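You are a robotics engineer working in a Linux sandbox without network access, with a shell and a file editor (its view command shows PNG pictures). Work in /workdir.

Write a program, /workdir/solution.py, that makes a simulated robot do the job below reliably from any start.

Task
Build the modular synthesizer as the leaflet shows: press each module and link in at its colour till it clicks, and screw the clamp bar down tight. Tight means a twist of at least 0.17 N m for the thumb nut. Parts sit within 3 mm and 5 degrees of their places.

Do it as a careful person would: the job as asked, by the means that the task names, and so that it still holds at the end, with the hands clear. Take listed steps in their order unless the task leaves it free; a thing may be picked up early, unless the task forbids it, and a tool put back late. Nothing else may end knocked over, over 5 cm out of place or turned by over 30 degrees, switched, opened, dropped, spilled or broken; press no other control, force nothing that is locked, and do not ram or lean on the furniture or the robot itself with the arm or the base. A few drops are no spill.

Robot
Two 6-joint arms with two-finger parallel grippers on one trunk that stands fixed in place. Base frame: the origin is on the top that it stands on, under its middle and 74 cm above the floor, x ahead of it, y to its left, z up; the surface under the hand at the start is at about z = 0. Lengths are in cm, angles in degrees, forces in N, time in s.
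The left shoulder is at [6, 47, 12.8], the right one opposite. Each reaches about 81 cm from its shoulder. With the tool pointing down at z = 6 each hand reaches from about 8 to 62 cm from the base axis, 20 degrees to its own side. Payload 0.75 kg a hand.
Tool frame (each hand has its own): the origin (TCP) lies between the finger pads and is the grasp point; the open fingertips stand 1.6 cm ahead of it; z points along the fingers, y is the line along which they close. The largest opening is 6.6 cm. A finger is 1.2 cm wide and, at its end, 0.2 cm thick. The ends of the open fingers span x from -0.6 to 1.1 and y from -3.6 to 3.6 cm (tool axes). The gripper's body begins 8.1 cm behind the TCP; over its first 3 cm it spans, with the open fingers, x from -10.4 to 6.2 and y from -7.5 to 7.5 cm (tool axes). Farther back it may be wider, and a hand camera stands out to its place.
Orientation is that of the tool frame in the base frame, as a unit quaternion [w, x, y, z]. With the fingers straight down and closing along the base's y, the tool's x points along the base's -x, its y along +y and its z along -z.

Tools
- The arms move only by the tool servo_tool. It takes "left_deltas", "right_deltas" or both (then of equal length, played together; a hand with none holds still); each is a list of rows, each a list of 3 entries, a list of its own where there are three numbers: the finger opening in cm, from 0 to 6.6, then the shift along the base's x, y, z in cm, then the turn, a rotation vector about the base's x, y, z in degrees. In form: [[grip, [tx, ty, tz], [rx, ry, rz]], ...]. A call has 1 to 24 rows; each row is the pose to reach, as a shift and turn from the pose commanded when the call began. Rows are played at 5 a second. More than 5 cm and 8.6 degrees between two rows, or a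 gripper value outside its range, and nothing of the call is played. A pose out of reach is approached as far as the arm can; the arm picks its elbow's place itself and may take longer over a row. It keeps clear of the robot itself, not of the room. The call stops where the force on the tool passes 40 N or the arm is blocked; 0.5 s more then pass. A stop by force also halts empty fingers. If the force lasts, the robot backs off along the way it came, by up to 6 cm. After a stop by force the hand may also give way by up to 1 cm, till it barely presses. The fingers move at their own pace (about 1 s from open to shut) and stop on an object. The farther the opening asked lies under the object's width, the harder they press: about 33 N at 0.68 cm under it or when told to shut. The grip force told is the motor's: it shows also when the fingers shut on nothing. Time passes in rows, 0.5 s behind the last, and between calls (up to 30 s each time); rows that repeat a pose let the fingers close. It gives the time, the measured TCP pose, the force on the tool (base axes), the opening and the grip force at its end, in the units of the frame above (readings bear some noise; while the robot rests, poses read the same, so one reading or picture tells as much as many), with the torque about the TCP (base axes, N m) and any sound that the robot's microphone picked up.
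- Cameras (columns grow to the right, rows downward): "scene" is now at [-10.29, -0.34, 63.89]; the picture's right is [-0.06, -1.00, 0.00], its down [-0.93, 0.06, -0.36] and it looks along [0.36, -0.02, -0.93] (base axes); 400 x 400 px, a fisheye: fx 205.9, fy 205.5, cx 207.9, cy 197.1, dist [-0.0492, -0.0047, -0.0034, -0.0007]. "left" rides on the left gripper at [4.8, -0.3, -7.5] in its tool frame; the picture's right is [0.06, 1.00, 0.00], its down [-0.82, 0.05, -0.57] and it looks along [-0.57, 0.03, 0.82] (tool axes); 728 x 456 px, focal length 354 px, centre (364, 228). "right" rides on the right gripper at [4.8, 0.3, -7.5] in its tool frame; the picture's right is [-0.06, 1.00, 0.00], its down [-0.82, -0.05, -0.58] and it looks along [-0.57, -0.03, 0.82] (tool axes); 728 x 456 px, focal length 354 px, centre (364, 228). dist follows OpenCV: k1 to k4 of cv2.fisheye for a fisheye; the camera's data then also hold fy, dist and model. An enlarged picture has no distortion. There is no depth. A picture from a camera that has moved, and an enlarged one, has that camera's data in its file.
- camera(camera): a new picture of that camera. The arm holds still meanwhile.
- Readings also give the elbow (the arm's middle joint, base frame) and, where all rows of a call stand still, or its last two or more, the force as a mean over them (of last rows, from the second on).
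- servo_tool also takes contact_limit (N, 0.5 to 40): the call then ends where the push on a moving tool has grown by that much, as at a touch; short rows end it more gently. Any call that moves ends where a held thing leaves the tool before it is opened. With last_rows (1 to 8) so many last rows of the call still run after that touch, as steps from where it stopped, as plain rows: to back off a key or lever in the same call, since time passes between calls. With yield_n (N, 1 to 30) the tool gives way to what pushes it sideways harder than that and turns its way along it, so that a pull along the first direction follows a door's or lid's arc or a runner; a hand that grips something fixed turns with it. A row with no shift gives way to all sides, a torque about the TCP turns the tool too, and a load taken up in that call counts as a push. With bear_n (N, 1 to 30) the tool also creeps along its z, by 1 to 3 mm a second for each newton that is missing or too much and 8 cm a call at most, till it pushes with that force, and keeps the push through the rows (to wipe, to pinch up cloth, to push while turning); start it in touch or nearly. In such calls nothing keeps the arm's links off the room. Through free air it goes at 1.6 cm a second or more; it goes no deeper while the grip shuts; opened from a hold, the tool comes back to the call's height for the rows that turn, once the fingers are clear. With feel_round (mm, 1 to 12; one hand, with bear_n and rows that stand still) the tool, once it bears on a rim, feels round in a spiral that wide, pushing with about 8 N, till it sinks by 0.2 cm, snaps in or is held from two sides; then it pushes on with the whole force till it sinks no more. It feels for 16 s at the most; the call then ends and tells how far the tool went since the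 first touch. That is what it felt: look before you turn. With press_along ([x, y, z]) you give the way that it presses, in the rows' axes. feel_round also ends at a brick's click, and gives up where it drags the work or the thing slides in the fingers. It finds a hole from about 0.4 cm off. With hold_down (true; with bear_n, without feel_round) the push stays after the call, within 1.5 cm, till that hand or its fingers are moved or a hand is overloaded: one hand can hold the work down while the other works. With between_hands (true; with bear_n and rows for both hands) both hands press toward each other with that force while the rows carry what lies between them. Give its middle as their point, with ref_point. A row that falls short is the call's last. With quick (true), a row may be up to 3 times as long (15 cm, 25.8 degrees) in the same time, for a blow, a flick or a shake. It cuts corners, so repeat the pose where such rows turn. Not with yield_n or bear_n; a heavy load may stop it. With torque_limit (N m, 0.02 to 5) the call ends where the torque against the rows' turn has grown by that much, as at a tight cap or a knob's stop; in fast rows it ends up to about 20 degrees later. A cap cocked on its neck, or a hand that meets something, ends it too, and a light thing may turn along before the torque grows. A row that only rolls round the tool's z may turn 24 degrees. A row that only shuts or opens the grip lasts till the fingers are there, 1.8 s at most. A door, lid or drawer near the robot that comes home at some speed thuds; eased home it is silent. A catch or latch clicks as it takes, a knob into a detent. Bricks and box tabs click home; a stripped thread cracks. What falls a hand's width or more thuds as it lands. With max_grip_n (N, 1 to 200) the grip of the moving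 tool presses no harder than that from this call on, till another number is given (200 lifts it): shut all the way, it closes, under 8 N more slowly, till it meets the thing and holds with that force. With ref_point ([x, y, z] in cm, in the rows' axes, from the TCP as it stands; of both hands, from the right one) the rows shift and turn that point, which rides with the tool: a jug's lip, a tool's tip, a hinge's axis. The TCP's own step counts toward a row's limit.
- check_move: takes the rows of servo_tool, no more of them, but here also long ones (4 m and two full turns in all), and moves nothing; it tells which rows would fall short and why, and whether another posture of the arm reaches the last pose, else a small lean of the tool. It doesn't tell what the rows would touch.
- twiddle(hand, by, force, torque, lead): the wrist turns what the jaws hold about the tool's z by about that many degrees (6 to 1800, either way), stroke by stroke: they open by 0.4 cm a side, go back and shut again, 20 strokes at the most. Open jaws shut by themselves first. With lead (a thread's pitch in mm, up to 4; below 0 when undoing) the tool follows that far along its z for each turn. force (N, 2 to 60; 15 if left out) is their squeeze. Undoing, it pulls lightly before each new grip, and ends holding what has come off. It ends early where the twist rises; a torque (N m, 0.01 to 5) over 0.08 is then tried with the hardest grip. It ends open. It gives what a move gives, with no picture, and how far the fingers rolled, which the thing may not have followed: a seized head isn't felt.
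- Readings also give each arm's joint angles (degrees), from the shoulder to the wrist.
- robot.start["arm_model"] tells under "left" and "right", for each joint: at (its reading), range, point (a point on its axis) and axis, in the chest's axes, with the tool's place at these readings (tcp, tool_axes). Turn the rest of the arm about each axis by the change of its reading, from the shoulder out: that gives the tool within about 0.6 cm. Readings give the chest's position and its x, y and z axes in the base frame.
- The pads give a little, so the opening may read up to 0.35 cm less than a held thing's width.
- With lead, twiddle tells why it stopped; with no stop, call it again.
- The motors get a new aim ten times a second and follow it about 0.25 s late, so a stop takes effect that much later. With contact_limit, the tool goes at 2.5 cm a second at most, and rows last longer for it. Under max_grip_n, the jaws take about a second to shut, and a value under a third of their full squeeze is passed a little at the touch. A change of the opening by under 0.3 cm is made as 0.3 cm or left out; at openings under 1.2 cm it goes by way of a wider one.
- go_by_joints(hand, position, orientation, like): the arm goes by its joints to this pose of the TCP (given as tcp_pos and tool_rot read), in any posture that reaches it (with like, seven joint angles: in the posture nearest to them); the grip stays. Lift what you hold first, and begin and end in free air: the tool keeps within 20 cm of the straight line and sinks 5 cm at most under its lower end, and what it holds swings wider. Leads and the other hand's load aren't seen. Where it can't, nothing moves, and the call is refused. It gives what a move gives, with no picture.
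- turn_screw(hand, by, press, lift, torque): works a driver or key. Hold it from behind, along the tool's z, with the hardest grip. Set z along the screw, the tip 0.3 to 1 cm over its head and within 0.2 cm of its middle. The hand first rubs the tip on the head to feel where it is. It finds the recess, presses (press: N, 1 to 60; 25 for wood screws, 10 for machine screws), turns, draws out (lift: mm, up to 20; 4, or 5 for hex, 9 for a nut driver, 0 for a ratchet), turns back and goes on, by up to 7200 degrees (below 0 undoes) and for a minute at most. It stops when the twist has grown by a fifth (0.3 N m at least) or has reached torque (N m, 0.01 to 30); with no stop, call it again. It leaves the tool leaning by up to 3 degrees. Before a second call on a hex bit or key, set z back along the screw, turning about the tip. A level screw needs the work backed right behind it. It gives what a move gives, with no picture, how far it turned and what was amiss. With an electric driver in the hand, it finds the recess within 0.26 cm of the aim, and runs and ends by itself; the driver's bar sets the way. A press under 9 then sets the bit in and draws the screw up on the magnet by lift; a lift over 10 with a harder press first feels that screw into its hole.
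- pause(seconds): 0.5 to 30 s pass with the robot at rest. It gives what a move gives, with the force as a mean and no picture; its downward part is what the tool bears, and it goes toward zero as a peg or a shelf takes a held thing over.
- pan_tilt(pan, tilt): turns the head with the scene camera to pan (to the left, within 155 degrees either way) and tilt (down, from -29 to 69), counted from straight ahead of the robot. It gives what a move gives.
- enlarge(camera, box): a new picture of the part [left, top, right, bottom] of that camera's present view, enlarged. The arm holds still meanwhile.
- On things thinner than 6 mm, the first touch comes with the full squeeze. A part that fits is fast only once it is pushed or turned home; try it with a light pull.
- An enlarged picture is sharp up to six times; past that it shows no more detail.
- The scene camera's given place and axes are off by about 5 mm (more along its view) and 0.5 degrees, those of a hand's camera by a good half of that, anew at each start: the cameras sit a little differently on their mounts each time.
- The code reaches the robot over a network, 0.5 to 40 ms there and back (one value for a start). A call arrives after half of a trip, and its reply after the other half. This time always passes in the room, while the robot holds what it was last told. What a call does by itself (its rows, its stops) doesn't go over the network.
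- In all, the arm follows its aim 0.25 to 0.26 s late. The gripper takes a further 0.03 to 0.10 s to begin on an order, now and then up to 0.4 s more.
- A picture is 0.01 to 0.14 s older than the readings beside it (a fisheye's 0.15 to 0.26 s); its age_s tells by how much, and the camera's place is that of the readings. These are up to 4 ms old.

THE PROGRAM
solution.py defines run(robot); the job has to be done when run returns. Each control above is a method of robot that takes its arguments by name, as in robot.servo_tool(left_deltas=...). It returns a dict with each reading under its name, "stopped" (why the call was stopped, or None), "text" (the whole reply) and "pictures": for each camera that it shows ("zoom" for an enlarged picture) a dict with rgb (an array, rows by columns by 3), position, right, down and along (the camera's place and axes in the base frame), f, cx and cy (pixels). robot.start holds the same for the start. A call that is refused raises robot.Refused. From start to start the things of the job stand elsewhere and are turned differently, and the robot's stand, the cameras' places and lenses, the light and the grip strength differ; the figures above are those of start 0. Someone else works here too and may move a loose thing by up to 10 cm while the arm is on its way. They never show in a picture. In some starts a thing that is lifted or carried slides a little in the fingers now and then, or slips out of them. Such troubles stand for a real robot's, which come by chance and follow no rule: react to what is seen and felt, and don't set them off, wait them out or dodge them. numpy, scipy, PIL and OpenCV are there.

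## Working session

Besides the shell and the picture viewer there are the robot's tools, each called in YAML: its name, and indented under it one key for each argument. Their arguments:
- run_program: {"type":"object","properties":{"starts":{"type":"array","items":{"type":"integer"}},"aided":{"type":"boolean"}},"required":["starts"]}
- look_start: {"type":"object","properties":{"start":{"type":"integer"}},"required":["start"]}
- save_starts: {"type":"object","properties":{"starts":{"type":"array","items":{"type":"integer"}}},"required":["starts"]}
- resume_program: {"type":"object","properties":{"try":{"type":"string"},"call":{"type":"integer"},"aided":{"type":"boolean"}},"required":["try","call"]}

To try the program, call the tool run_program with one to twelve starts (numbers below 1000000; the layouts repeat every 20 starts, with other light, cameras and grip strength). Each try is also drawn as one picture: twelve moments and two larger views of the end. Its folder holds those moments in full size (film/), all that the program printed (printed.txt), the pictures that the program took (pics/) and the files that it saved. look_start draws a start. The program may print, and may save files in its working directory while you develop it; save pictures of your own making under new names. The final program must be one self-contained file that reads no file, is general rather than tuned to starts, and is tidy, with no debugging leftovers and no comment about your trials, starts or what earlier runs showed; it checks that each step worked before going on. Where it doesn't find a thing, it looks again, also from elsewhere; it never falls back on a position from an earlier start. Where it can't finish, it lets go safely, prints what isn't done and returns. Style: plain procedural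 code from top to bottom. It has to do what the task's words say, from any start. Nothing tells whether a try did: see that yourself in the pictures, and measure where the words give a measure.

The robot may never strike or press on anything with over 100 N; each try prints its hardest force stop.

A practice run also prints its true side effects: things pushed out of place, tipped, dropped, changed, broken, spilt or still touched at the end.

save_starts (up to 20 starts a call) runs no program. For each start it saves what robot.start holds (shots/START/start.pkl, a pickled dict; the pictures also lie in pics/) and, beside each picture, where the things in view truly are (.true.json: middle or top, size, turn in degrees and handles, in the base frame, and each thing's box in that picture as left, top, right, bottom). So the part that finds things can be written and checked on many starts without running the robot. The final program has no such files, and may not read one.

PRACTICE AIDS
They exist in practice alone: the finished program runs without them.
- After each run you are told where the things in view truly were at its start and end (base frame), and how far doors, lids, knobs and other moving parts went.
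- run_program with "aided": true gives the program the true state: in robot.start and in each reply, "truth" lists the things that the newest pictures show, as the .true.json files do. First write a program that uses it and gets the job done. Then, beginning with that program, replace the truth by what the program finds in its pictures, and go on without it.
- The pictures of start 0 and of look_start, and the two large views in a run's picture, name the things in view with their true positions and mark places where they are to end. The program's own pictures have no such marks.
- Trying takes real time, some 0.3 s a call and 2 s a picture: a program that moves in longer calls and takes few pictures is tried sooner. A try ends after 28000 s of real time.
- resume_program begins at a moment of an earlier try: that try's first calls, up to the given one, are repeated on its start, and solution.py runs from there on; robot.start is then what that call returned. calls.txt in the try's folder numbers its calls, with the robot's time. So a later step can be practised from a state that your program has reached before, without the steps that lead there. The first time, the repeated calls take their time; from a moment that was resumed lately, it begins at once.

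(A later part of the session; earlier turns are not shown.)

```bash
cd /workdir && cat dev/d_find.py dev/e_move.py
```

```text
# ---------------------------------------------------------------- finding the parts

GRID = 0.2
PLAN_X, PLAN_Y = np.arange(0, 52, GRID), np.arange(-60, 60, GRID)
# kind: the least area of a patch of its colour and the height at which such patches lie
PATCH = {"case": (25, 2.5), "module": (0.8, 2.8), "bar": (8, 1.5), "link": (1.2, 1.0), "nut": (1.8, 1.2)}


def stitch(pictures, f=800.0):
    """Enlargements from one standpoint share their image plane: join them into one picture."""
    spans = np.array([[(np.array(corner) - (p["cx"], p["cy"])) / p["f"] for corner in ((0, 0), p["rgb"].shape[1::-1])]
                      for p in pictures]) * f
    low, extent = spans[:, 0].min(0), tuple(np.ceil(np.ptp(spans.reshape(-1, 2), axis=0)).astype(int))
    total, weight = 0.0, 1e-30
    for picture, span in zip(pictures, spans):
        zoom = f / picture["f"]
        warp = np.column_stack([np.eye(2) * zoom, span[0] - low + (zoom - 1) / 2])
        fade = np.outer(*(np.bartlett(n) ** 4 for n in picture["rgb"].shape[:2]))[..., None]
        layer = cv2.warpAffine(np.dstack([picture["rgb"] * fade, fade]), warp, extent)
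        total, weight = total + layer[..., :3], weight + layer[..., 3:]
    return {**pictures[-1], "rgb": np.rint(total / weight).astype(np.uint8), "f": f, "cx": -low[0], "cy": -low[1]}


def opened(mask, width):
    return cv2.morphologyEx(mask.astype(np.uint8), cv2.MORPH_OPEN, np.ones((width, width), np.uint8))


def plan_patches(view, mask, height, width, least):
    """Patches of a view's mask as seen from above, for things at this height: the (x, y) of their cells."""
    x, y = np.meshgrid(PLAN_X, PLAN_Y, indexing="ij")
    pixels = to_pixels(view, np.dstack([x, y, np.full(x.shape, height)])).astype(np.float32)
    plan = opened(cv2.remap(mask.astype(np.uint8), pixels, None, cv2.INTER_NEAREST), int(width / GRID))
    count, labels, stats, _ = cv2.connectedComponentsWithStats(plan)
    return [np.float32(np.argwhere(labels == k) * GRID + (PLAN_X[0], PLAN_Y[0]))
            for k in range(1, count) if stats[k, 4] * GRID ** 2 >= least]


def silhouette(view, things, grow, only=None):
    """Where these things show, or only their solids of one colour."""
    mask = np.zeros(view.rgb.shape[:2], np.uint8)
    for thing in things:
        for corners in (corners for colour, corners in thing.solids if only in (None, colour)):
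            cv2.fillConvexPoly(mask, cv2.convexHull(to_pixels(view, apply(thing.pose, corners)).astype(np.int32)), 1)
    return cv2.dilate(mask, np.ones((grow, grow), np.uint8)) > 0


def standing(world, but=None):
    """All that has a known place, except for what a hand holds and what has become one with the case."""
    away = [but, *(arm.load for arm in world.arms)]
    return [thing for thing in (world.table, world.board, world.leaflet, world.stand, *world.clutter, *world.parts)
            if thing.pose is not None and not thing.fitted and not any(thing is other for other in away)]


def doubt_of(thing):
    """How far a thing may be from where it was last seen."""
    return spreads(*{"board": (0.1, 0.02, 0.05, 0.2), "case": (0.15, 0.003, 0.02, 0.5)}.get(thing.kind, (0.4, 0.15, 4, 5)))


def land(world, thing, eye):
    """One view leaves the distance open: slide a thing along the line of sight till it lies on what is under it."""
    way, skin = unit(eye - middle(thing)), apply(thing.pose, thing.skin)
    if thing.kind == "link":
        skin = skin[thing.skin[:, 2] >= 0]
    others, travel = standing(world, thing), -2.0 - skin[:, 2].min()
    for _ in range(40):
        points = skin + travel * way
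        room = min(clearance(others[:2], points).min(), clearance(others[2:], points).min() + 0.35)
        if room > -0.03:
            break
        travel += max(-room, 0.04) * 1.1
    thing.pose = shift(*travel * way) @ thing.pose


def merit(world, view, thing):
    """Worth of a fit: the outline points that matched, less a share for the others, times the colours' agreement."""
    sunk = apply(thing.pose, thing.shape.corners)[:, 2].min() < floor(world, middle(thing)) - 0.5 and thing.kind == "link"
    thing.likeness = likeness(view, standing(world), thing)
    return thing.sighted * (thing.match - 0.3) * thing.likeness * (0.3 if sunk else 1.0)


def floor(world, spot):
    """The height of the table or the board at a spot."""
    x, y, _ = np.abs(apply(inverse(world.board.pose), spot))
    return BOARD_TOP if x < world.board.shape.high[0] and y < world.board.shape.high[1] else 0.0


def nudge(world, view, thing, radius, twist):
    """Shift and turn a thing over the level to where its outline suits the view best; tells how well it does."""
    edge, spot = outline(view, standing(world), [thing], 4.0), middle(thing)
    if len(edge.owner) < 10:
        return 0.0
    scale = view.f / size(camera_of(view)[:3, 3] - spot)
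    steps = np.linspace(-radius, radius, 2 * int(np.clip(radius * 5, 2, 9)) + 1)
    turns = np.linspace(-twist, twist, 2 * int(np.ceil(twist * thing.span / 100)) + 1)
    changes = np.repeat([shift(*spot) @ turn(z=yaw) @ shift(*-spot) for yaw in turns], len(steps) ** 2, axis=0)
    changes[:, :2, 3] += np.tile(list(itertools.product(steps, steps)), (len(turns), 1))
    scores = rate(view, edge, changes, max(2.5, 0.6 * (steps[1] - steps[0]) * scale), 120)
    thing.pose = changes[scores.argmax()] @ thing.pose
    return scores.max()


def hunt(world, view, thing, spot, radius, rests):
    """Try these ways for a part to lie about a spot; it is left at the pose that suits the view best."""
    trials, results, eye = [], [], camera_of(view)[:3, 3]
    for rank, rest in enumerate(rests):
        rated = []
        for yaw in range(0, 20 if thing.kind == "nut" and abs(rest[2, 2]) > 0.99 else 360, 20):
            thing.pose = resting(thing, rest, yaw, spot)
            rated.append((nudge(world, view, thing, radius, 7), thing.pose))
        trials += [(score, pose, rank) for score, pose in sorted(rated, key=lambda entry: -entry[0])[:3]]
    for _, thing.pose, rank in sorted(trials, key=lambda entry: -entry[0])[:8]:
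        wide = spreads(1, 0.02, 0.1, 8) if thing.kind == "case" else spreads(1, 0.4, 10, 10)
        fit([view], standing(world), [thing], [(thing, wide)], (9, 5, 3))
        if thing.kind != "case":
            land(world, thing, eye)
        fit([view], standing(world), [thing], [(thing, doubt_of(thing))], (3,))
        results.append((merit(world, view, thing) * (1.0 if rank < USUAL[thing.kind] else 0.8), thing.pose, thing.sighted, thing.match, thing.likeness))
    best, thing.pose, thing.sighted, thing.match, thing.likeness = max(results, key=lambda entry: entry[0])
    return best


def askew(part):
    """The ways for a part to rest, and to lean on something."""
    tilts = {"case": (), "nut": ((22, 0),), "bar": ((0, 12),)}.get(part.kind, ((28, 0), (-28, 0), (0, 25), (0, -25)))
    rests = RESTS[part.kind]
    return rests + [turn(*tilt) @ rest for rest in rests[:{"module": 3, "nut": 2}.get(part.kind, 1)] for tilt in tilts]


def seen_well(thing):
    return thing.sighted >= 10 and thing.match > 0.5 and thing.likeness > 0.4


def spots_of(world, view, part, thorough):
    """Places where patches of a part's colours show that nothing else explains, the likeliest first."""
    others, colours = standing(world, part), [part.shape.colours[0]]
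    free = ~silhouette(view, [t for t in others[2:] if not (thorough and t.kind == "case")], 3)
    free &= ~silhouette(view, [t for t in others if t.kind == "case"], 5, colours[0])
    if part.kind == "case":
        colours += [other.shape.colours[0] for other in world.parts if other.fitted]
    own = (view.layers[[LAYERS[colour] for colour in colours]].max(0) > 0.5) & free
    masks = [own] + [(view.layers[LAYERS["steel"]] > 0.5) & free] * (part.kind == "module")
    eye, (least, height), own_pixels, spots = camera_of(view)[:3, 3], PATCH[part.kind], np.argwhere(own)[:, ::-1], []
    for mask in masks:
        if part.kind == "case":
            mask = cv2.morphologyEx(opened(mask, 7), cv2.MORPH_CLOSE, np.ones((25, 25), np.uint8))
        _, labels, stats, centres = cv2.connectedComponentsWithStats(opened(mask, 3))
        rays = to_rays(view, centres[1:])
        for ray, depth, centre, count in zip(rays, cast(others, eye, rays)[0], centres[1:], stats[1:, 4]):
            scale = view.f / depth / (ray @ camera_of(view)[:3, 2]) ** 1.5
            if np.isfinite(depth) and least / (2 if thorough else 1) < count / scale ** 2 < part.span ** 2:
                spot = eye + ray * (depth + height / ray[2]) - height * UP
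                if PLAN_X[0] < spot[0] < PLAN_X[-1] and PLAN_Y[0] < spot[1] < PLAN_Y[-1]:
                    near = (np.linalg.norm(own_pixels - centre, axis=1) < 0.55 * part.span * scale).sum()
                    spots.append((np.sqrt(count * near) / scale ** 2, spot))
    return [spot for weight, spot in sorted(spots, key=lambda entry: -entry[0]) if weight > 0]


def find_part(world, view, part, thorough=False):
    """Search a whole view for a part; a thorough search also allows for one that lies askew or on the case."""
    rests, results = askew(part) if thorough else RESTS[part.kind], [(0.0, None)]
    for spot in spots_of(world, view, part, thorough)[:6]:
        worth = hunt(world, view, part, spot, 0.4 + 0.2 * part.span, rests)
        if seen_well(part):
            results.append((worth, part.pose))
            if part.match > 0.7 and part.likeness > 0.65:
                break
    part.pose = max(results, key=lambda entry: entry[0])[1]
    return part.pose is not None


def find_board(world, view):
    """Place the board, which also corrects the head camera's pose, and the leaflet that stands behind it."""
    board, leaflet = world.board, world.leaflet
    found = plan_patches(view, view.layers[LAYERS["green"]] > 0.5, BOARD_TOP, 1.6, 40)
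    if not found:
        return False
    centre, sides, yaw = cv2.minAreaRect(np.concatenate(found))
    board.pose = shift(*centre) @ turn(z=(yaw + 90 * (sides[0] < sides[1])) % 180 - 180)
    free = [(board, spreads(2, 0.01, 0.01, 3)), (view.body, spreads(0.4, 0.5, 0.4, 0.4))]
    fit([view], standing(world), [board], free, (14, 8, 4))
    leaflet.pose = board.pose @ shift(y=board.shape.high[1] + leaflet.shape.high[1] + 0.9)
    changes = np.array([shift(*board.pose[:3, 0] * step) for step in np.arange(-20, 20, 0.25)])
    leaflet.pose = changes[rate(view, outline(view, standing(world), [leaflet]), changes).argmax()] @ leaflet.pose
    return board.match > 0.25


def find_clutter(world, view):
    """Large patches on the table that are no part of the kit count as heaps to keep clear of."""
    world.clutter = []
    bare = np.max([view.layers[LAYERS[name]] for name in ("table", "white", "black", "green")], axis=0) > 0.3
    for cells in plan_patches(view, ~bare & ~silhouette(view, standing(world)[1:], 9), 1.5, 2.6, 70):
        hull, centre = cv2.convexHull(cells)[:, 0], cells.mean(0)
        hull = cv2.approxPolyDP(hull, 0.5, True)[:, 0]
        rings = [np.column_stack([centre + (hull - centre) * part, np.full(len(hull), z)]) for part, z in ((1, 0), (0.92, 4), (0.5, 9))]
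        world.clutter.append(new_thing("heap", "heap", [("any", np.concatenate(rings))], np.eye(4)))

# ---------------------------------------------------------------- moving

OPEN = 6.6
ROWS = 12
STIFFNESS = np.array([50, 260, 230, 30, 70, 11])  # of the joints, in N m a radian
BODY_SKIN = cloud(HAND_BODY, 1.6)
FINGER_SKIN = np.concatenate([points[(points[:, 2] > -1.5) == near] for near, spacing in ((True, 0.4), (False, 1.1))
                              for points in [cloud(finger_solids(FINGER, 0.02), spacing)]])


class Mishap(Exception):
    """A step that didn't work out and has to be begun anew."""


def take(world, reply):
    """Note the readings of a reply."""
    for arm in world.arms:
        if f"{arm.name}_tcp_pos" in reply:
            read = shift(*reply[f"{arm.name}_tcp_pos"])
            read[:3, :3] = Rotation.from_quat(np.roll(reply[f"{arm.name}_tool_rot"], -1)).as_matrix()
            arm.joints, arm.width = solve(arm, read), reply[f"{arm.name}_width"]
            arm.force = np.array(reply.get(f"{arm.name}_mean force") or reply[f"{arm.name}_contact_force"])
            arm.torque, arm.pose = np.array(reply[f"{arm.name}_ft_torque"]), pose_at(arm, arm.joints)
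            if arm.load:
                arm.load.pose = arm.pose @ arm.carried
    world.clicks += any(sound in reply.get("text", "").partition("heard:")[2] for sound in ("click", "snap"))
    return reply


def play(world, arm, path, touching=False, ease=1.0):
    """Lead the joints through these angles, each ahead by its friction; tells why the arm was stopped, if it was.

    The command keeps its lead over the aim. Afterwards the aim follows the readings, unless the arm is touching something.
    """
    for first in range(0, len(path), ROWS):
        steps, last, way, start = [np.zeros(6)], arm.aim, arm.way, forward(arm, arm.command)
        for joints in path[first:first + ROWS]:
            moving = (np.abs(joints - last) > 0.06) & (ease > 0)
            arm.way, last = np.where(moving, np.sign(joints - last), arm.way), np.where(moving, joints, last)
            command = arm.command + joints - arm.aim + ease * (arm.way - way) * friction(arm, joints)
            step = gap(start, forward(arm, command))
            too_long = size((step - steps[-1])[:3]) > 4.8 or size((step - steps[-1])[3:]) > 8.2
            steps += [(steps[-1] + step) / 2, step] if too_long else [step]
        rows = [[float(arm.grip), step[:3].tolist(), step[3:].tolist()] for step in steps[1:]]
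        reply = take(world, world.robot.servo_tool(**{f"{arm.name}_deltas": rows}))
        if reply["stopped"]:
            arm.aim, arm.command, arm.way = arm.joints, arm.joints, np.zeros(6)
            return reply["stopped"]
        trust = 0.0 if touching else 0.7 if len(path) < 4 else 1.0
        arm.aim, arm.command = joints + trust * (arm.joints - joints), command
    return None


def renew_command(world, arm):
    """A stop leaves the commanded pose uncertain; ordering it outright makes it known again."""
    pose = forward(arm, arm.command)
    take(world, world.robot.go_by_joints(hand=arm.name, position=pose[:3, 3].tolist(), like=np.insert(arm.command, 2, 0).tolist(),
                                         orientation=np.roll(Rotation.from_matrix(pose[:3, :3]).as_quat(), 1).tolist()))
    arm.aim = arm.joints


def friction(arm, joints):
    """By how many degrees each joint trails its command; the shoulder's share grows with the arm's reach."""
    reach = size((links(arm, joints)[4][:3, 3] - arm.shoulder)[:2])
    return np.array([0.22, 0.014 * reach, 0.22, 0.12, 0.15, 0.2])


def divide(arm, corners, stride):
    """Steps from one set of joint angles to the next, over which the tool goes about a stride and turns little."""
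    path = []
    for start, end in zip(corners, corners[1:]):
        poses = [forward(arm, start + (end - start) * share) for share in np.linspace(0, 1, 9)]
        steps = np.array([gap(*pair) for pair in zip(poses, poses[1:])])
        count = 8 * max(np.linalg.norm(steps[:, :3], axis=1).max() / stride, np.linalg.norm(steps[:, 3:], axis=1).max() / 6)
        path += list(np.linspace(start, end, int(count) + 2)[1:])
    return path


def straight(world, arm, goal, stride=1.2, **options):
    """Move the tool along a line."""
    start = pose_at(arm, arm.aim)
    step = gap(start, goal)
    count = int(max(size(step[:3]) / stride, size(step[3:]) / 5)) + 1
    path = [joints_for(arm, moved(start, step * (k + 1) / count)) for k in range(count)]
    if not np.isfinite(strain(np.array(path), -3)).all():
        raise Mishap(f"the {arm.name} hand can't reach that far")
    return play(world, arm, path + path[-1:], **options)


def off_by(arm, goal):
    """How far the fingertips are from a goal; the height counts by half, and a degree like 0.7 mm."""
    step = gap(arm.pose, goal)
    return max(size(step[:2]), abs(step[2]) / 2, 0.07 * size(step[3:]))


def settle(world, arm, goal, within_cm=0.1, tries=6):
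    """Move along a line through free air and correct till the readings agree."""
    for attempt in range(tries):
        if off_by(arm, goal) < within_cm:
            return
        if straight(world, arm, goal, ease=0.8 ** attempt):
            raise Mishap(f"the {arm.name} hand was stopped")
    if off_by(arm, goal) > 0.5:
        raise Mishap(f"the {arm.name} hand didn't get there")


def lower(world, arm, tool, start, end, firmly_under=-np.inf):
    """Sink from one height over a tool pose to another, or till something holds the tool up; tells the height reached."""
    for height in np.linspace(start, end, int((start - end) / 0.35) + 2)[1:]:
        stopped = straight(world, arm, shift(z=height) @ tool, touching=True)
        reached = arm.pose[2, 3] - tool[2, 3]
        pushing = arm.force[2] > (12.0 if reached < firmly_under + 0.6 * (firmly_under > 0.9) else 7.5)
        if stopped or reached - height > (0.35 if pushing else 1.3):
            break
    if reached > height:
        straight(world, arm, shift(z=reached) @ tool, touching=True, ease=0.0)
    return reached


def bear_down(world, arm, tool, force):
    """Aim the soft joints so far past a tool pose that they push straight down with this force."""
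    joints = joints_for(arm, shift(z=arm.pose[2, 3] - tool[2, 3]) @ tool)
    torques = np.degrees(jacobian(arm, joints)[2]) / 100 * -force
    return play(world, arm, [joints + np.degrees(torques / STIFFNESS)] * 2, touching=True, ease=0.0)


def fingers(world, arm, opening, touching=False):
    arm.grip = float(np.clip(opening, 0, OPEN))
    play(world, arm, [arm.aim] * 3, touching)


def hand_skin(width):
    """Points on the hand at this opening, and the distance that each should keep."""
    points = np.concatenate([FINGER_SKIN + np.sign(FINGER_SKIN) * (0, width / 2, 0), BODY_SKIN])
    return points, 0.08 + 0.06 * np.linalg.norm(np.maximum(np.abs(points - (0, 0, 1.6)) - (1, width / 2 + 0.5, 1), 0), axis=1)


def load_skin(arm):
    """The same for a hand together with what it holds."""
    points, margins = hand_skin(arm.width)
    return np.concatenate([points, apply(arm.carried, arm.load.skin)]), np.append(margins, [0.2] * len(arm.load.skin))


def room(things, arm, pose, skin):
    """By how much the hand and the forearm keep more than their distance from these things."""
    frames = links(arm, solve(arm, pose))
    points = np.concatenate([apply(pose, skin[0]), np.linspace(frames[2][:3, 3], frames[4][:3, 3], 8)])
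    return (clearance(things, points, 6.0) - np.append(skin[1], [5.0] * 8)).min()


def travel(world, arm, goal):
    """Take the hand, with what it holds, to a pose by a way that keeps clear of everything."""
    things, start, end = standing(world), arm.aim, joints_for(arm, goal)
    if not np.isfinite(strain(end, -3)):
        raise Mishap(f"the {arm.name} hand can't reach that far")
    skin = load_skin(arm) if arm.load else hand_skin(max(arm.width, arm.grip))
    ends = [room(things, arm, pose_at(arm, joints), skin) for joints in (start, end)]
    best = (-np.inf, None)
    for up, tuck in ((0, 0), (8, 0), (16, 6), (14, 22), (28, 14), (36, 36), (52, 50)):
        lift = np.array([0, -up, tuck, 0, 0, 0])
        corners = [start, np.clip(start + lift, LOW, HIGH), np.clip(end + lift, LOW, HIGH), end] if up else [start, end]
        path = divide(arm, corners, 3.0)
        due = np.minimum(np.minimum(ends[0] + 0.5 * np.arange(len(path)), ends[1] + 0.5 * np.arange(len(path))[::-1]), 2.5)
        rooms = np.array([room(things, arm, pose_at(arm, joints), skin) for joints in path])
        best = max(best, ((rooms - due).min(), path, rooms.min()), key=lambda entry: entry[0])
        if best[0] > -0.1:
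            break
    if best[2] < min(*ends, 0) - 0.3:
        raise Mishap(f"no clear way for the {arm.name} hand")
    if play(world, arm, best[1] + best[1][-1:]):
        raise Mishap(f"the {arm.name} hand was stopped on its way")


def park(world, arm, x=24):
    """Take a hand aside, out of the other's way and out of the head camera's view."""
    goal = shift(x, 1.22 * arm.shoulder[1], 30) @ DOWN
    if off_by(arm, goal) > 3:
        travel(world, arm, goal)


def call_up(world, arm):
    """Only one hand works at a time."""
    for other in world.arms:
        if other is not arm:
            park(world, other)
```

```bash
cd /workdir && cat dev/f_look.py dev/g_plan.py
```

```text
# ---------------------------------------------------------------- looking

# Spreads of an arm's errors: at the start, and by how much they change over a long move.
ERRORS_AT_START = np.array([1.2, 0.5, 0.6, 3.0, 1.3, 2.0, 0.7, 0.7, 0.3])
ERRORS_DRIFT = np.array([0.15, 0.15, 0.15, 0.4, 0.35, 0.3, 0.12, 0.12, 0.08])


def camera_pose(picture):
    pose = shift(*picture["position"])
    pose[:3, :3] = Rotation.from_matrix(np.column_stack([picture[axis] for axis in ("right", "down", "along")])).as_matrix()
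    return pose


def enlarge_scene(world, point, half):
    """An enlargement of the head camera's picture about a point."""
    lens = world.head.lens
    x, y, z = apply(inverse(world.head.pose), point)
    slant = np.arctan2(np.hypot(x, y), z)
    slant *= 1 + sum(k * slant ** (2 * n + 2) for n, k in enumerate(lens["dist"]))
    spot = unit(np.array([x, y])) * slant * (lens["f"], lens["fy"]) + (lens["cx"], lens["cy"])
    spot = np.clip(spot, half, np.array(lens["rgb"].shape[1::-1]) - half)
    return world.robot.enlarge(camera="scene", box=[*(spot - half).tolist(), *(spot + half).tolist()])["pictures"]["zoom"]


def aim_head(world, pan, tilt):
    take(world, world.robot.pan_tilt(pan=pan, tilt=tilt))
    take(world, world.robot.pause(seconds=0.5))
    world.head.lens = world.robot.camera(camera="scene")["pictures"]["scene"]
    world.head.pose = camera_pose(world.head.lens)


def survey(world, aside=24):
    """A view of the whole table from the head, with the hands out of the way."""
    for arm in world.arms:
        park(world, arm, aside)
    picture = stitch([enlarge_scene(world, (x, y, 0), 54) for x in (37, 13) for y in (31, -1, -33)])
    world.head.tint = colour_cast(picture["rgb"], world.head.tint)
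    return develop(picture, world.head, np.eye(4), world.head.tint)


def hand_view(world, arm):
    picture = take(world, world.robot.camera(camera=arm.name))["pictures"][arm.name]
    arm.tint = colour_cast(picture["rgb"], arm.tint)
    view = develop(picture, arm, arm.mount, arm.tint)
    view.riders = [(shape(finger_solids(FINGER_SHADE, arm.width)), np.eye(4))]
    return view


def find_mount(world, arm):
    """The open fingertips show where the camera truly sits on the hand."""
    roots = finger_solids(((-1.0, (-2, 2), (0.3, 2.2)), (-3.0, (-3, 2), (0.3, 3))), arm.width)
    tips = new_thing("fingers", "fingers", finger_solids(FINGER_TIP, arm.width, "hole") + roots, np.eye(4))
    view, camera = hand_view(world, arm), SimpleNamespace(pose=arm.mount)
    view.body, view.mount, view.riders = camera, np.eye(4), []
    changes = np.array([shift(*step) for step in itertools.product(np.arange(-1, 1.01, 0.12), repeat=3)])
    camera.pose = inverse(changes[rate(view, outline(view, [], [tips]), changes).argmax()]) @ camera.pose
    fit([view], [], [tips], [(camera, spreads(0.3, 0.3, 0.3, 0.3))], (8, 4, 3), [arm.mount])
    if tips.match > 0.7:
        arm.mount = camera.pose
    return tips.match > 0.7


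def in_view(world, view):
    things = [thing for thing in standing(world) if thing.kind in MIDDLES or thing is world.board]
    for thing in things:
        thing.sighted, thing.match = len(outline(view, standing(world), [thing]).owner), 0.0
    return [thing for thing in things if thing.sighted >= 12]


def register(world, arm, view, focus):
    """Fit the hand and the things in its view to each other, and learn the arm's errors from that."""
    way = np.abs(arm.joints - arm.looked_at).max()
    arm.doubt, arm.looked_at = arm.doubt + np.diag(ERRORS_DRIFT ** 2) * np.clip(way / 30, 0.15, 1), arm.joints
    effect = np.column_stack([jacobian(arm, arm.joints), np.eye(6)[:, :3]])
    doubt, expected, wanted = effect @ arm.doubt @ effect.T, arm.pose, in_view(world, view)
    if not wanted:
        return False
    before = [thing.pose for thing in wanted]
    swivel(view, standing(world), wanted, np.clip(2.5 * np.sqrt(np.trace(doubt[3:, 3:])), 1.8, 9))
    left = fit([view], standing(world), wanted, [(arm, doubt)] + [(thing, doubt_of(thing)) for thing in wanted],
               (12, 7, 4, 3), [expected] + before)[:6, :6]
    for thing, pose in zip(wanted, before):
        if thing.match < 0.35 or not (thing is focus or thing is world.case):
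            thing.pose = pose
    good = sum(thing.sighted * thing.match for thing in wanted) > 0.35 * sum(thing.sighted for thing in wanted)
    if good:
        gain, seen = arm.doubt @ effect.T @ np.linalg.inv(doubt), arm.pose
        for _ in range(2):
            arm.errors = arm.errors + gain @ gap(pose_at(arm, arm.joints), seen)
        arm.doubt = arm.doubt - gain @ (doubt - left) @ gain.T
    arm.pose = pose_at(arm, arm.joints)
    return good


def look(world, arm, focus=None):
    """Take a picture with a hand's camera and bring up to date how it holds its load, where it is and what it sees."""
    view, load = hand_view(world, arm), arm.load
    if load:
        axes = block_diag(arm.pose[:3, :3], arm.pose[:3, :3])
        doubt = axes @ np.diag(np.square([0.25, 0.1, 0.25, 2, 6, 2])) @ axes.T
        fit([view], standing(world), [load], [(load, doubt)], (14, 8, 4, 3))
        load.likeness = likeness(view, standing(world), load)
        arm.carried = inverse(arm.pose) @ load.pose
        view.riders.append((load.shape, arm.carried))
    view.good = register(world, arm, view, focus)
    if load:
        load.pose = arm.pose @ arm.carried
    return view


def misjudged(world, arm):
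    """By how much the head camera sees the load lie aside of where its hand takes it to be, reckoned from the case."""
    load, case, head, believed = arm.load, world.case, SimpleNamespace(pose=world.head.pose), arm.load.pose
    view = develop(enlarge_scene(world, (middle(load) + middle(case)) / 2, 40), head, np.eye(4), world.head.tint)
    things = standing(world) + [SimpleNamespace(shape=shape(HAND_BODY + finger_solids(FINGER_SHADE, arm.width)), pose=arm.pose)]
    fit([view], things + [load], [case], [(head, spreads(0.3, 0.3, 0.3, 0.3))], (12, 7, 4))
    if case.sighted > 150 and case.match < 0.25:
        raise Mishap("the case isn't where it was")
    fit([view], things, [case, load], [(head, spreads(0.1, 0.1, 0.1, 0.1)), (load, spreads(0.25, 0.04, 0.4, 0.5))], (9, 5, 3))
    miss, load.pose = gap(believed, load.pose)[:3] * (1, 1, 0), believed
    return miss * (load.sighted > 20 and load.match > 0.5 and case.sighted > 60 and case.match > 0.4)


def viewpoints(world, arm, point, distance):
    """Poses from which a hand's camera has a point in plain view, the easiest first."""
    sight = turn(y=-19)[:3, 2]
    poses = np.array([shift(*point) @ turn(z=yaw) @ turn(y=lean) @ DOWN @ shift(*-(arm.mount[:3, 3] + sight * distance))
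                      for yaw in range(0, 360, 30) for lean in (-24, -10, 5, 20, 40)])
    joints, eyes = joints_for(arm, poses), (poses @ arm.mount)[:, :3, 3]
    slants = np.degrees(np.arccos(unit(eyes - point)[:, 2]))
    costs = strain(joints, 5) + ((slants - 28) / 15) ** 2 + np.abs(joints - arm.joints).max(1) / 200
    things, skin = standing(world), hand_skin(OPEN)
    big = [thing for thing in things if thing.kind not in MIDDLES or size(middle(thing) - point) > 2]
    for index in np.argsort(costs)[:np.isfinite(costs).sum()]:
        if (cast(big, eyes[index], unit(point - eyes[index])[None])[0][0] > distance - 2
                and room(things, arm, poses[index], skin) > 0.8):
            yield poses[index]


def look_at(world, point, distance, skip=0, arms=None, focus=None):
    """Look at a point with the nearer hand that can; skip passes over the easiest viewpoints."""
    for arm in arms or sorted(world.arms, key=lambda arm: size(arm.shoulder - point)):
        poses = list(itertools.islice(viewpoints(world, arm, point, distance), skip + 1))
        if poses:
            call_up(world, arm)
            if arm.grip < OPEN:
                fingers(world, arm, OPEN)
            travel(world, arm, poses[-1])
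            return look(world, arm, focus)
    raise Mishap("neither hand can get a view")


def inspect(world, part):
    """Take a close look at a loose part and settle how it lies; False if it isn't about where it was."""
    spot = middle(part)
    for attempt in range(2):
        view = look_at(world, spot, 13 + 0.7 * part.span, 4 * attempt, focus=part)
        known = (merit(world, view, part), part.pose, part.sighted, part.match, part.likeness)
        if part.kind in ("link", "nut") or not seen_well(part):
            under = np.append(middle(part)[:2], apply(part.pose, part.shape.corners)[:, 2].min())
            if hunt(world, view, part, under, 0.8, askew(part)) < 1.05 * known[0]:
                _, part.pose, part.sighted, part.match, part.likeness = known
        if seen_well(part):
            return True
        part.pose = known[1]
    return False


def review(world, view):
    """Find anew, in a view from the head, whatever isn't where it was last seen."""
    lost = []
    for part in world.parts:
        if part.fitted or any(arm.load is part for arm in world.arms):
            continue
        known = part.pose
        if known is not None:
            fit([view], standing(world), [part], [(part, doubt_of(part))])
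            merit(world, view, part)
        gone = known is None or (part.sighted >= 10 and part.match + part.likeness < 0.8)
        part.pose = None if gone and part is not world.case else known
        lost += [(part, known)] * gone
    for part, known in lost:
        if not find_part(world, view, part) and not find_part(world, view, part, True) and part is world.case:
            part.pose = known


def locate(world, part):
    """Find a loose part: where it was last seen, else anywhere on the table."""
    for aside in (None, 24, 4):
        if aside:
            part.pose = None
            review(world, survey(world, aside))
        if part.pose is not None and inspect(world, part):
            return
    part.pose = None
    raise Mishap("it can't be found")

# ---------------------------------------------------------------- planning grasps

STAND_OFF = 3.0
SIDE_ROOM, LET_GO_ROOM = 1.0, 0.5
MOVE_COST = 3.0
# kind: how far above its seat a part is let go, and how far it has to be lifted to come clear
LET_GO = {"module": 1.4, "link": 0.4, "nut": 0.7, "bar": 0.15}
HOVER = {"module": 2.6, "link": 0.9, "nut": 1.3, "bar": 2.9}
LIFT = {"module": 4.0, "link": 2.5, "nut": 2.5, "bar": 3.5}


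def holds_about(centre, across, width, leans, depths, cost=0.0, inward=-UP, offset=0.25):
    """Ways to pinch a part across an axis, leaning about that axis, with the tips at these depths past a centre."""
    holds, across = [], np.array(across, float)
    for lean, depth, side in itertools.product(leans, depths, (1, -1)):
        pose, along = shift(*centre), turn(*across * lean)[:3, :3] @ inward
        pose[:3, :3] = np.column_stack([np.cross(across * side, along), across * side, along])
        holds.append(SimpleNamespace(pose=pose @ shift(-offset, 0, depth - 1.6), width=width, lean=lean,
                                     cost=cost + 1.5 * (depths[0] - depth)))
    return holds


def either_way(*angles):
    return sorted({sign * a for a in angles for sign in (-1, 1)})


X, Y = np.eye(3)[:2]
HOLDS = {
    "module": (holds_about((0, 0, 1.9), X, 1.2, either_way(0, 15, 30), (1.05,))
               + holds_about((0, 0, 1.9), Y, 3.0, either_way(0, 20, 32, 40, 48, 58, 70, 82), (0.9,), 0.2)
               + [hold for inward in (X, -X) for hold in
                  holds_about((0, -2.8, -1.6), UP, 3.7, either_way(0, 20), (0.3,), 1.2, inward)]),
    "link": (holds_about((0, 0, 1.0), Y, 1.22, (0, 20, 45, 70), (0.5,))
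             + holds_about((0, 0, 0.85), X, 3.0, (0, 20, 32, 40, 48, 58, 72, 90, 130, 160), (0.4, 0.17, -0.05), 0.2)),
    "nut": holds_about((0, 0, 1.03), Y, 2.5, (0, 22, 45, 68, 90, 112, 135, 158, 180), (0.6, 0.3, 0.0), offset=0.0),
    "bar": [hold for x in either_way(0, 2.5, 5) for hold in
            holds_about((x, 0, 0.45), Y, 1.4, either_way(0, 15, 30), (0.3,), 0.2 * abs(x))],
}


def open_stops(world, part):
    """Poses in which a part can be set down on the way: level, clear of other things and spread over the table."""
    others, stops = standing(world, part)[1:], []
    spots = np.array([(x, y, floor(world, (x, y, 0))) for x in np.arange(11, 41, 2.0) for y in np.arange(-38, 38.1, 2.0)])
    space = clearance(others[1:], spots + (0, 0, 1.2), 9.0)
    rests = {"module": (0, 1, 2), "nut": (0, 2)}.get(part.kind, (0,))
    for rest, yaw in itertools.product([RESTS[part.kind][k] for k in rests], range(0, 360, 30)):
        if part.kind == "nut" and rest[2, 2] > 0.99 and yaw:
            continue
        skin, chosen = apply(resting(part, rest, yaw, (0, 0, 0)), part.skin), []
        outer = skin[ConvexHull(skin[:, :2]).vertices]
        corners = np.concatenate([outer[:, :2] + 0.8 * unit(outer[:, :2]), np.full((len(outer), 1), 0.3)], axis=1)
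        for index in np.argsort(np.abs(spots[:, 1]) / 30 - np.minimum(space, 4 + part.span / 3), kind="stable"):
            spot = spots[index]
            if len(chosen) >= 14 or space[index] < 2.5:
                break
            if any(size(spot - other) < 4 + abs(spot[1]) / 4 for other in chosen):
                continue
            below = clearance([world.table, world.board], corners + spot)
            if np.ptp(below) < 0.05 and clearance(others[1:], skin + spot).min() > 1.2:
                chosen.append(spot)
        stops += [resting(part, rest, yaw, spot) for spot in chosen]
    return stops


def hand_poses(part, pose):
    """Tool poses for each hold and each look-alike turn of a part."""
    return pose @ np.array(ALIKE[part.kind])[None] @ np.array([hold.pose for hold in HOLDS[part.kind]])[:, None]


def rough_costs(world, part, pose):
    """For each arm, hold and look-alike turn: the cost of holding a part there, things in the way aside."""
    tools = hand_poses(part, pose)
    lean = np.degrees(np.arccos(np.clip(-tools[..., 2, 2], -1, 1)))
    corners = np.concatenate([corners for _, corners in HAND_BODY] + [block((-0.3, 0.9), both(1.5), (1.6,))])
    lowest = (tools[..., 2:3, :3] @ corners.T).min((-1, -2)) + tools[..., 2, 3]
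    fine = (lean < 62) & (lowest > floor(world, pose[:3, 3]) + 0.05)
    costs = np.full((len(world.arms),) + fine.shape, np.inf)
    for arm, cost in zip(world.arms, costs):
        tool = tools[fine]
        steps = (tool, tool @ shift(z=-STAND_OFF), shift(z=LIFT[part.kind]) @ tool)
        cost[fine] = np.max([strain(joints_for(arm, step), 3) for step in steps], axis=0) + 0.6 * (lean[fine] / 45) ** 2
    return costs + np.array([hold.cost for hold in HOLDS[part.kind]])[:, None] / 2


def tightness(things, arm, tool, width):
    """A cost for how near the hand comes to things at a grasp and on its way there; endless if too near."""
    skin = hand_skin(width)
    least = room(things, arm, tool, skin)
    if least < 0 or room(things, arm, tool @ shift(z=-STAND_OFF), skin) < 0:
        return np.inf
    body = room(things, arm, tool, (skin[0][-len(BODY_SKIN):], skin[1][-len(BODY_SKIN):]))
    return 0.8 * max(0.0, 1 - body) + (0.0 if room(things, arm, shift(z=2) @ tool, skin) > 0 else np.inf)


def suits_seat(part, hold):
    """A nut is brought to its stud by a hand that stands over it, ready to turn it."""
    return part.kind != "nut" or hold.lean == 0


def plan(world, part, goal, barred=()):
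    """The cheapest chain of moves to the goal, each an arm, a hold, the pose taken from and the pose brought to."""
    things, holds, stops = standing(world, part), HOLDS[part.kind], [part.pose, goal]
    costs = np.array([rough_costs(world, part, pose) for pose in stops])
    costs[1][:, [not suits_seat(part, hold) for hold in holds]] = np.inf
    for arm, hold in barred:
        costs[0, arm, hold] += 1.5
    checked, best = set(), costs.min(-1).reshape(2, -1)
    while True:
        chains, reach, back = [], np.where(np.arange(len(stops)) == 0, 0.0, np.inf), []
        for count in range(1, 5):
            taken = reach[:, None] + best
            put = taken.min(0) + best + MOVE_COST
            back.append((taken.argmin(0), put.argmin(1)))
            reach = put.min(1)
            chains.append((reach[1], count))
            reach[:2] = np.inf
        total, count = min(chains)
        if len(stops) == 2 and total > 2 * MOVE_COST + 1:
            stops += open_stops(world, part)
            costs = np.concatenate([costs] + [rough_costs(world, part, pose)[None] for pose in stops[2:]])
            best = costs.min(-1).reshape(len(stops), -1)
            if len(stops) > 2:
                continue
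        if not np.isfinite(total):
            return None
        moves, end, sound = [], 1, True
        for sources, keys in back[count - 1::-1]:
            key = keys[end]
            arm, hold = divmod(key, len(holds))
            poses = []
            for stop in (sources[key], end):
                twin = costs[stop, arm, hold].argmin()
                poses.append(stops[stop] @ ALIKE[part.kind][twin])
                if sound and (stop, key, twin) not in checked:
                    checked.add((stop, key, twin))
                    width = holds[hold].width + (LET_GO_ROOM if stop == 1 else SIDE_ROOM)
                    extra = tightness(things, world.arms[arm], poses[-1] @ holds[hold].pose, width)
                    costs[stop, arm, hold, twin] += extra
                    best[stop, key], sound = costs[stop, arm, hold].min(), extra == 0
            moves.insert(0, SimpleNamespace(arm=world.arms[arm], hold=holds[hold], key=(arm, hold), start=poses[0], end=poses[1]))
            end = sources[key]
        if sound:
            return moves
```

```bash
cd /workdir && cat dev/h_handle.py dev/h2_fasten.py dev/i_job.py
```

```text
# ---------------------------------------------------------------- picking up and putting down

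# kind: a part that stops this far above its place has caught on an edge
CAUGHT = {"module": 1.0, "link": 0.12, "nut": 0.3, "bar": 0.45}
# Shifts for further tries: along the hand camera's view, where it judges worst, and across it.
ASIDE = ((0, 0), (0, 0), (0.18, 0), (-0.18, 0), (0, 0.18), (0, -0.18), (0.36, 0), (-0.36, 0),
         (0.2, 0.2), (-0.2, -0.2), (0.2, -0.2), (-0.2, 0.2), (0.55, 0), (-0.55, 0))


def holding(arm):
    return arm.hold.width - 0.45 < arm.width < arm.hold.width + 0.3


def sight(world, arm, thing):
    """Look, and make sure that the hand's load is still in it and that a thing is where it was."""
    look(world, arm, thing)
    if arm.load and not (holding(arm) and arm.load.match + 0.3 * arm.load.likeness > 0.5):
        raise Mishap("it has slipped in the fingers")
    if thing and thing.sighted > 25 and thing.match < 0.35:
        raise Mishap(f"the {thing.name} isn't where it was")


def home_in(world, arm, thing, goal):
    """Bring the tool to goal(), a pose that depends on what the camera sees, till a look confirms it."""
    for _ in range(4):
        sight(world, arm, thing)
        if off_by(arm, goal()) < 0.15:
            return
        settle(world, arm, goal())


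def centred(carried, hold):
    """Closing fingers turn a part square to their pads and push it to the middle."""
    due = inverse(hold.pose)
    return moved(due, gap(due, carried) * (1, 0, 1, 0, 1, 0))


def pick(world, part, move):
    arm, part.pose = move.arm, move.start
    arm.hold, before = move.hold, move.hold.pose @ shift(z=-STAND_OFF)
    call_up(world, arm)
    fingers(world, arm, arm.hold.width + SIDE_ROOM)
    travel(world, arm, part.pose @ before)
    home_in(world, arm, part, lambda: part.pose @ before)
    straight(world, arm, part.pose @ arm.hold.pose @ shift(z=-0.5))
    settle(world, arm, part.pose @ arm.hold.pose, 0.1, 3)
    fingers(world, arm, 0)
    if not holding(arm):
        raise Mishap("the fingers missed it")
    arm.load, arm.carried, arm.origin = part, centred(inverse(arm.pose) @ part.pose, arm.hold), arm.pose
    straight(world, arm, shift(z=LIFT[part.kind]) @ arm.pose)
    sight(world, arm, None)


def let_go(world, arm):
    """Open the fingers just enough and draw them away."""
    arm.load = None
    if arm.grip < arm.width - 0.2:
        fingers(world, arm, arm.width + LET_GO_ROOM + 0.15, touching=True)
    straight(world, arm, arm.pose @ shift(z=-STAND_OFF))


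def set_down(world, arm, tool):
    """Lay the load on the table, with the hand at about this pose."""
    travel(world, arm, shift(z=3.5) @ tool)
    settle(world, arm, shift(z=1.5) @ tool, 0.3)
    lower(world, arm, tool, 1.5, -0.5)
    let_go(world, arm)


def put_back(world, arm):
    """Lay the load down as it was taken, at the nearest free place."""
    things, skin = standing(world), hand_skin(arm.width + SIDE_ROOM)
    for step in sorted(itertools.product(range(-21, 22, 3), repeat=2), key=size):
        tool = shift(*step) @ arm.origin
        points = apply(tool @ arm.carried, arm.load.skin)
        floors = [floor(world, point) for point in points[ConvexHull(points[:, :2]).vertices]]
        drop = floors[0] - points[:, 2].min()
        tool, points = shift(z=drop) @ tool, points + drop * UP
        if (np.ptp(floors) == 0 and points[:, 0].min() > 4 and clearance(things[2:], points).min() > 1.0
                and clearance(things[:2], points).min() > -0.1 and room(things, arm, shift(z=0.4) @ tool, skin) > 0
                and all(np.isfinite(strain(joints_for(arm, shift(z=z) @ tool), 1)) for z in (0, 3.5))):
            return set_down(world, arm, tool)
    set_down(world, arm, arm.origin)


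def insert(world, arm, place):
    """Lower the load into a place in the case; where it catches on an edge, lift it and try a little aside."""
    def tool(height):
        return shift(z=height) @ world.case.pose @ place @ inverse(arm.carried)

    kind = arm.load.kind
    travel(world, arm, tool(LIFT[kind] + 2))
    home_in(world, arm, world.case, lambda: tool(LIFT[kind]))
    for aside in ASIDE:
        if room(standing(world), arm, tool(0.3), hand_skin(arm.width)) < -0.2:
            raise Mishap("it sits askew in the fingers")
        settle(world, arm, tool(HOVER[kind]), 0.3)
        home_in(world, arm, world.case, lambda: tool(HOVER[kind]))
        ahead = turn(z=heading((arm.pose @ arm.mount)[:3, 2]))
        aim = shift(*apply(ahead, (*aside, 0)) - misjudged(world, arm)) @ tool(0)
        settle(world, arm, shift(z=HOVER[kind] - 0.25) @ aim, 0.07, 4)
        world.clicks = 0
        if lower(world, arm, aim, HOVER[kind] - 0.25, -0.5, CAUGHT[kind]) < CAUGHT[kind]:
            return
    raise Mishap("it won't go in")


def carry(world, part, tried):
    """Bring a part into its seat, by way of other places where it has to be taken anew; tells the arm that holds it there."""
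    for _ in range(6):
        locate(world, part)
        moves = plan(world, part, world.case.pose @ shift(z=LET_GO[part.kind]) @ part.seat, tried)
        if not moves:
            raise Mishap("no hand can take it as it lies")
        arm, end, place = moves[0].arm, moves[0].end, inverse(world.case.pose) @ moves[0].end
        tried.append(moves[0].key)
        pick(world, part, moves[0])
        if len(moves) > 1:
            set_down(world, arm, end @ inverse(arm.carried))
            continue
        if part.kind == "nut":
            renew_command(world, arm)
            tool = end @ arm.hold.pose
            place = place @ turn(z=joints_for(arm, tool)[5] - turning_range(world, arm, tool)[0])
        insert(world, arm, place)
        return arm
    raise Mishap("it keeps lying awkwardly")


# ---------------------------------------------------------------- pressing and screwing

THREAD, LEAD = 0.58, 0.1  # how far a nut has to go down its stud, and how far it goes in a turn
TIGHT, AIMED_TWIST, RESISTING = 0.17, 0.25, 0.07  # N m


def confirm(world, arm, part):
    """Make sure by a look that a part sits in its seat."""
    part.pose = seat = world.case.pose @ part.seat
    look(world, arm, part)
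    if part.sighted < 10:
        look_at(world, middle(part), 16, focus=part)
    if part.match < 0.4 or size(gap(seat, part.pose)[:3]) > 0.45 or angle(seat[:3, 2], part.pose[:3, 2]) > 5:
        raise Mishap("it doesn't sit right")


def press(world, part):
    """Push a part home with the shut fingertips, harder and harder till it clicks."""
    top, options = apply(shift(z=LET_GO[part.kind]) @ part.seat, (0, 0, part.shape.high[2])), []
    for arm, yaw in itertools.product(world.arms, range(0, 360, 90)):
        place = shift(*top) @ turn(z=yaw) @ DOWN @ shift(-0.3, 0, -1.6)
        tool = world.case.pose @ place
        spare = room(standing(world, part), arm, tool, hand_skin(0))
        cost = max(strain(joints_for(arm, shift(z=z) @ tool), 2) for z in (0, 3)) + size(arm.pose[:3, 3] - tool[:3, 3]) / 100
        options.append((cost + (spare < 0.1) * (5 - spare), arm, place))
    cost, arm, place = min(options, key=lambda entry: entry[0])
    if not np.isfinite(cost):
        raise Mishap("neither hand can stand over it")
    call_up(world, arm)
    fingers(world, arm, 0)
    travel(world, arm, shift(z=3.0) @ world.case.pose @ place)
    home_in(world, arm, world.case, lambda: shift(z=2.0) @ world.case.pose @ place)
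    sight(world, arm, part)
    tool = world.case.pose @ place
    settle(world, arm, shift(z=1.3) @ tool)
    lower(world, arm, tool, 1.3, -LET_GO[part.kind] - 0.5)
    for force in range(9, 46, 3):
        if world.clicks or arm.pose[2, 3] < tool[2, 3] - LET_GO[part.kind] - 0.6 or bear_down(world, arm, tool, force):
            break
    straight(world, arm, shift(z=2.0) @ tool)
    if not world.clicks:
        raise Mishap("it didn't click")
    confirm(world, arm, part)


def turning_range(world, arm, tool):
    """The widest span of the last joint's angle over which the hand stands clear at a nut."""
    things, skin, now = [t for t in standing(world) if t.kind != "nut"], hand_skin(3.5), joints_for(arm, tool)[5]
    angles = np.arange(LOW[5] + 4, HIGH[5] - 4, 10)
    clear = [room(things, arm, tool @ turn(z=roll - now), skin) > 0 for roll in angles]
    runs = [[roll for roll, _ in run] for free, run in itertools.groupby(zip(angles, clear), lambda entry: entry[1]) if free]
    widest = max(runs, key=len, default=[])
    if len(widest) < 5:
        raise Mishap("there is no room to turn it")
    return widest[0], widest[-1]


def roll_to(world, arm, roll):
    """Turn the last joint alone."""
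    path = np.linspace(arm.aim, np.append(arm.aim[:5], roll), int(abs(roll - arm.aim[5]) / 7) + 2)[1:]
    if play(world, arm, path, touching=True):
        raise Mishap("the wrist was stopped")


def stroke(world, part, last):
    """Turn the held nut on till the wrist is at its last angle or the nut is tight; tells the hardest twist that it took.

    The twist is what the wrist's torque has beyond its usual value, which is the joint's own friction.
    """
    arm, twists = part.arm, [0.0]
    while arm.aim[5] < last - 1 and sum(twist > RESISTING for twist in twists) < 10 and np.mean(twists[-2:]) < AIMED_TWIST:
        step = min(4 if max(twists[-2:]) > RESISTING else 18, last - arm.aim[5])
        roll_to(world, arm, arm.aim[5] + step)
        if not holding(arm):
            break
        part.turned += step
        part.torques.append(arm.torque[2])
        twists.append(arm.torque[2] - np.median(part.torques[:30]))
    return max(np.convolve(twists, (0.5, 0.5)))


def start_thread(world, part, arm):
    """Give a nut that has just been set on its stud the first stroke."""
    part.arm, part.hold, part.turned, part.torques, arm.load = arm, arm.hold, 0.0, [], None
    stroke(world, part, turning_range(world, arm, arm.pose)[1])
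    let_go(world, arm)


def screw(world, part):
    """Run a nut down its stud, stroke by stroke, till it takes more than the twist that is asked for."""
    def tool(roll):
        part.pose = world.case.pose @ part.seat @ shift(z=max(THREAD - LEAD * part.turned / 360, 0))
        pose = part.pose @ part.hold.pose
        return pose @ turn(z=roll - joints_for(arm, pose)[5])

    arm, twists, opening = part.arm, [], part.hold.width + SIDE_ROOM
    first, last = turning_range(world, arm, tool(0))
    call_up(world, arm)
    arm.hold = part.hold
    fingers(world, arm, opening)
    travel(world, arm, shift(z=STAND_OFF) @ tool(first))
    renew_command(world, arm)
    home_in(world, arm, world.case, lambda: shift(z=2) @ tool(first))
    settle(world, arm, tool(first))
    for _ in range(80):
        home_in(world, arm, world.case, lambda: tool(first))
        fingers(world, arm, 0, touching=True)
        if not holding(arm):
            raise Mishap("the fingers missed it")
        twists.append(stroke(world, part, last))
        if twists[-1] >= AIMED_TWIST or sum(twist > TIGHT for twist in twists) > 2 or part.turned > 4000:
            break
        fingers(world, arm, opening, touching=True)
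        roll_to(world, arm, first)
        arm.aim = arm.joints
    let_go(world, arm)
    if max(twists) < TIGHT:
        raise Mishap("it doesn't get tight")
    confirm(world, arm, part)

# ---------------------------------------------------------------- the job


def connect(robot):
    """The robot, the things that stand fixed and the parts, whose places aren't known yet."""
    world = SimpleNamespace(robot=robot, arms=[], clutter=[], clicks=0, head=SimpleNamespace(tint=np.ones(3)))
    for name in ("left", "right"):
        shoulder = np.add(robot.start["chest position"], robot.start["arm_model"][name]["point"][1])
        world.arms.append(SimpleNamespace(name=name, shoulder=shoulder, errors=np.zeros(9), doubt=np.diag(ERRORS_AT_START ** 2),
                                          way=np.zeros(6), grip=OPEN, load=None, tint=np.ones(3)))
    take(world, robot.start)
    for arm in world.arms:
        arm.aim = arm.looked_at = arm.joints
        arm.command = solve(arm, shift(*arm.pose[:3, 3] + 0.6 * UP) @ DOWN)
        arm.mount = inverse(arm.pose) @ camera_pose(robot.start["pictures"][arm.name])
    world.table = new_thing("table", "table", [("table", block((-15, 62), both(72), (-20, 0)))], np.eye(4))
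    world.stand = new_thing("stand", "stand", stand_solids(), np.eye(4))
    world.board = new_thing("board", "board", board_solids())
    world.leaflet = new_thing("leaflet", "leaflet", leaflet_solids())
    world.case = new_thing("case", "case", case_solids())
    world.parts = [world.case]
    seats = ([(f"{colour} module", "module", module_solids(colour), shift((bay - 1.5) * PITCH))
              for bay, colour in enumerate(MODULES)]
             + [("clamp bar", "bar", bar_solids(), shift(0, STUD_Y, PANEL))]
             + [(f"{side} thumb nut", "nut", nut_solids(), shift(x, STUD_Y, PANEL + BAR_HEIGHT))
                for side, x in zip(("left", "right"), both(STUD_X))]
             + [(f"{colour} link", "link", link_solids(colour), shift((1 - place) * PITCH, JACK_ROW, JACK_TOP))
                for place, colour in enumerate(LINKS)])
    for name, kind, solids, seat in seats:
        world.parts.append(new_thing(name, kind, solids))
        world.parts[-1].seat = seat
    return world


def get_bearings(world):
    """Find everything from the head, then let each hand learn where it truly is."""
    for arm in world.arms:
        play(world, arm, divide(arm, [arm.joints, np.clip(arm.joints + (0, -14, 10, 0, 0, 0), LOW, HIGH)], 3.0))
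    aim_head(world, 0, 62)
    view = survey(world)
    if not find_board(world, view):
        raise Mishap("the board can't be found")
    for kinds in (("case",), ("bar",), ("module",), ("link", "nut")):
        if "link" in kinds:
            find_clutter(world, view)
        for part in sorted(world.parts, key=lambda part: "white" in part.name):
            if part.kind in kinds and not find_part(world, view, part):
                find_part(world, view, part, True)
    for arm in world.arms:
        for x in (9, 6, 13):
            call_up(world, arm)
            travel(world, arm, shift(x, 0.47 * arm.shoulder[1], 18) @ DOWN)
            if find_mount(world, arm):
                break
        for distance, skip in ((30, 0), (22, 3)):
            look_at(world, middle(world.case) + 2 * UP, distance, skip, [arm])


def in_seat(world, part):
    """Whether a close look shows a part in its seat, be it not yet home."""
    known, part.pose = part.pose, world.case.pose @ shift(z=LET_GO[part.kind] / 2) @ part.seat
    view = look_at(world, middle(part), 13 + 0.5 * part.span)
    for height in (LET_GO[part.kind], 0):
        part.pose = world.case.pose @ shift(z=height) @ part.seat
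        fit([view], standing(world), [part], [(part, doubt_of(part))])
        merit(world, view, part)
        miss = gap(world.case.pose @ part.seat, part.pose)
        if seen_well(part) and size(miss[:2]) < 0.4 and miss[2] < LET_GO[part.kind] + 0.25 and size(miss[3:5]) < 8:
            return True
    part.pose = known
    return False


def recover(world):
    """After a mishap: draw back, look over the table anew and lay down what a hand still holds."""
    for arm in world.arms:
        if arm.load and not holding(arm):
            arm.load.pose, arm.load = None, None
        if arm.load and room(standing(world), arm, arm.pose, load_skin(arm)) < 1.0:
            straight(world, arm, shift(z=LIFT[arm.load.kind]) @ arm.pose)
        elif not arm.load and room(standing(world), arm, arm.pose, hand_skin(arm.width)) < 1.0:
            let_go(world, arm)
    review(world, survey(world))
    for arm in world.arms:
        if arm.load:
            put_back(world, arm)


def fit_part(world, part):
    """Bring a part to its seat and fasten it there, beginning anew after a mishap; tells whether that worked."""
    tried, placed = [], False
    for attempt in range(8):
        try:
            if attempt:
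                recover(world)
            if not (placed and in_seat(world, part)):
                placed, arm = False, carry(world, part, tried)
                placed = True
                if part.kind == "nut":
                    start_thread(world, part, arm)
                else:
                    let_go(world, arm)
            if part.kind == "nut":
                screw(world, part)
            elif part.kind == "bar":
                confirm(world, arm, part)
            else:
                press(world, part)
            return True
        except (Mishap, world.robot.Refused) as trouble:
            print(f"{part.name}: {trouble}")
    return False


def merge(world, part):
    """From now on a fitted part counts as one with the case."""
    case, part.fitted = world.case, True
    case.solids = case.solids + [(colour, apply(part.seat, corners)) for colour, corners in part.solids if colour != "tin"]
    case.shape = shape(case.solids)


def run(robot):
    world = connect(robot)
    try:
        get_bearings(world)
        for part in world.parts[1:]:
            if not fit_part(world, part):
                recover(world)
                break
            merge(world, part)
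        for arm in world.arms:
            park(world, arm)
    except (Mishap, robot.Refused) as trouble:
        print(f"Stopped: {trouble}")
    left = [part.name for part in world.parts[1:] if not part.fitted]
    print("Not done: " + ", ".join(left) if left else "All parts are fitted.")
```

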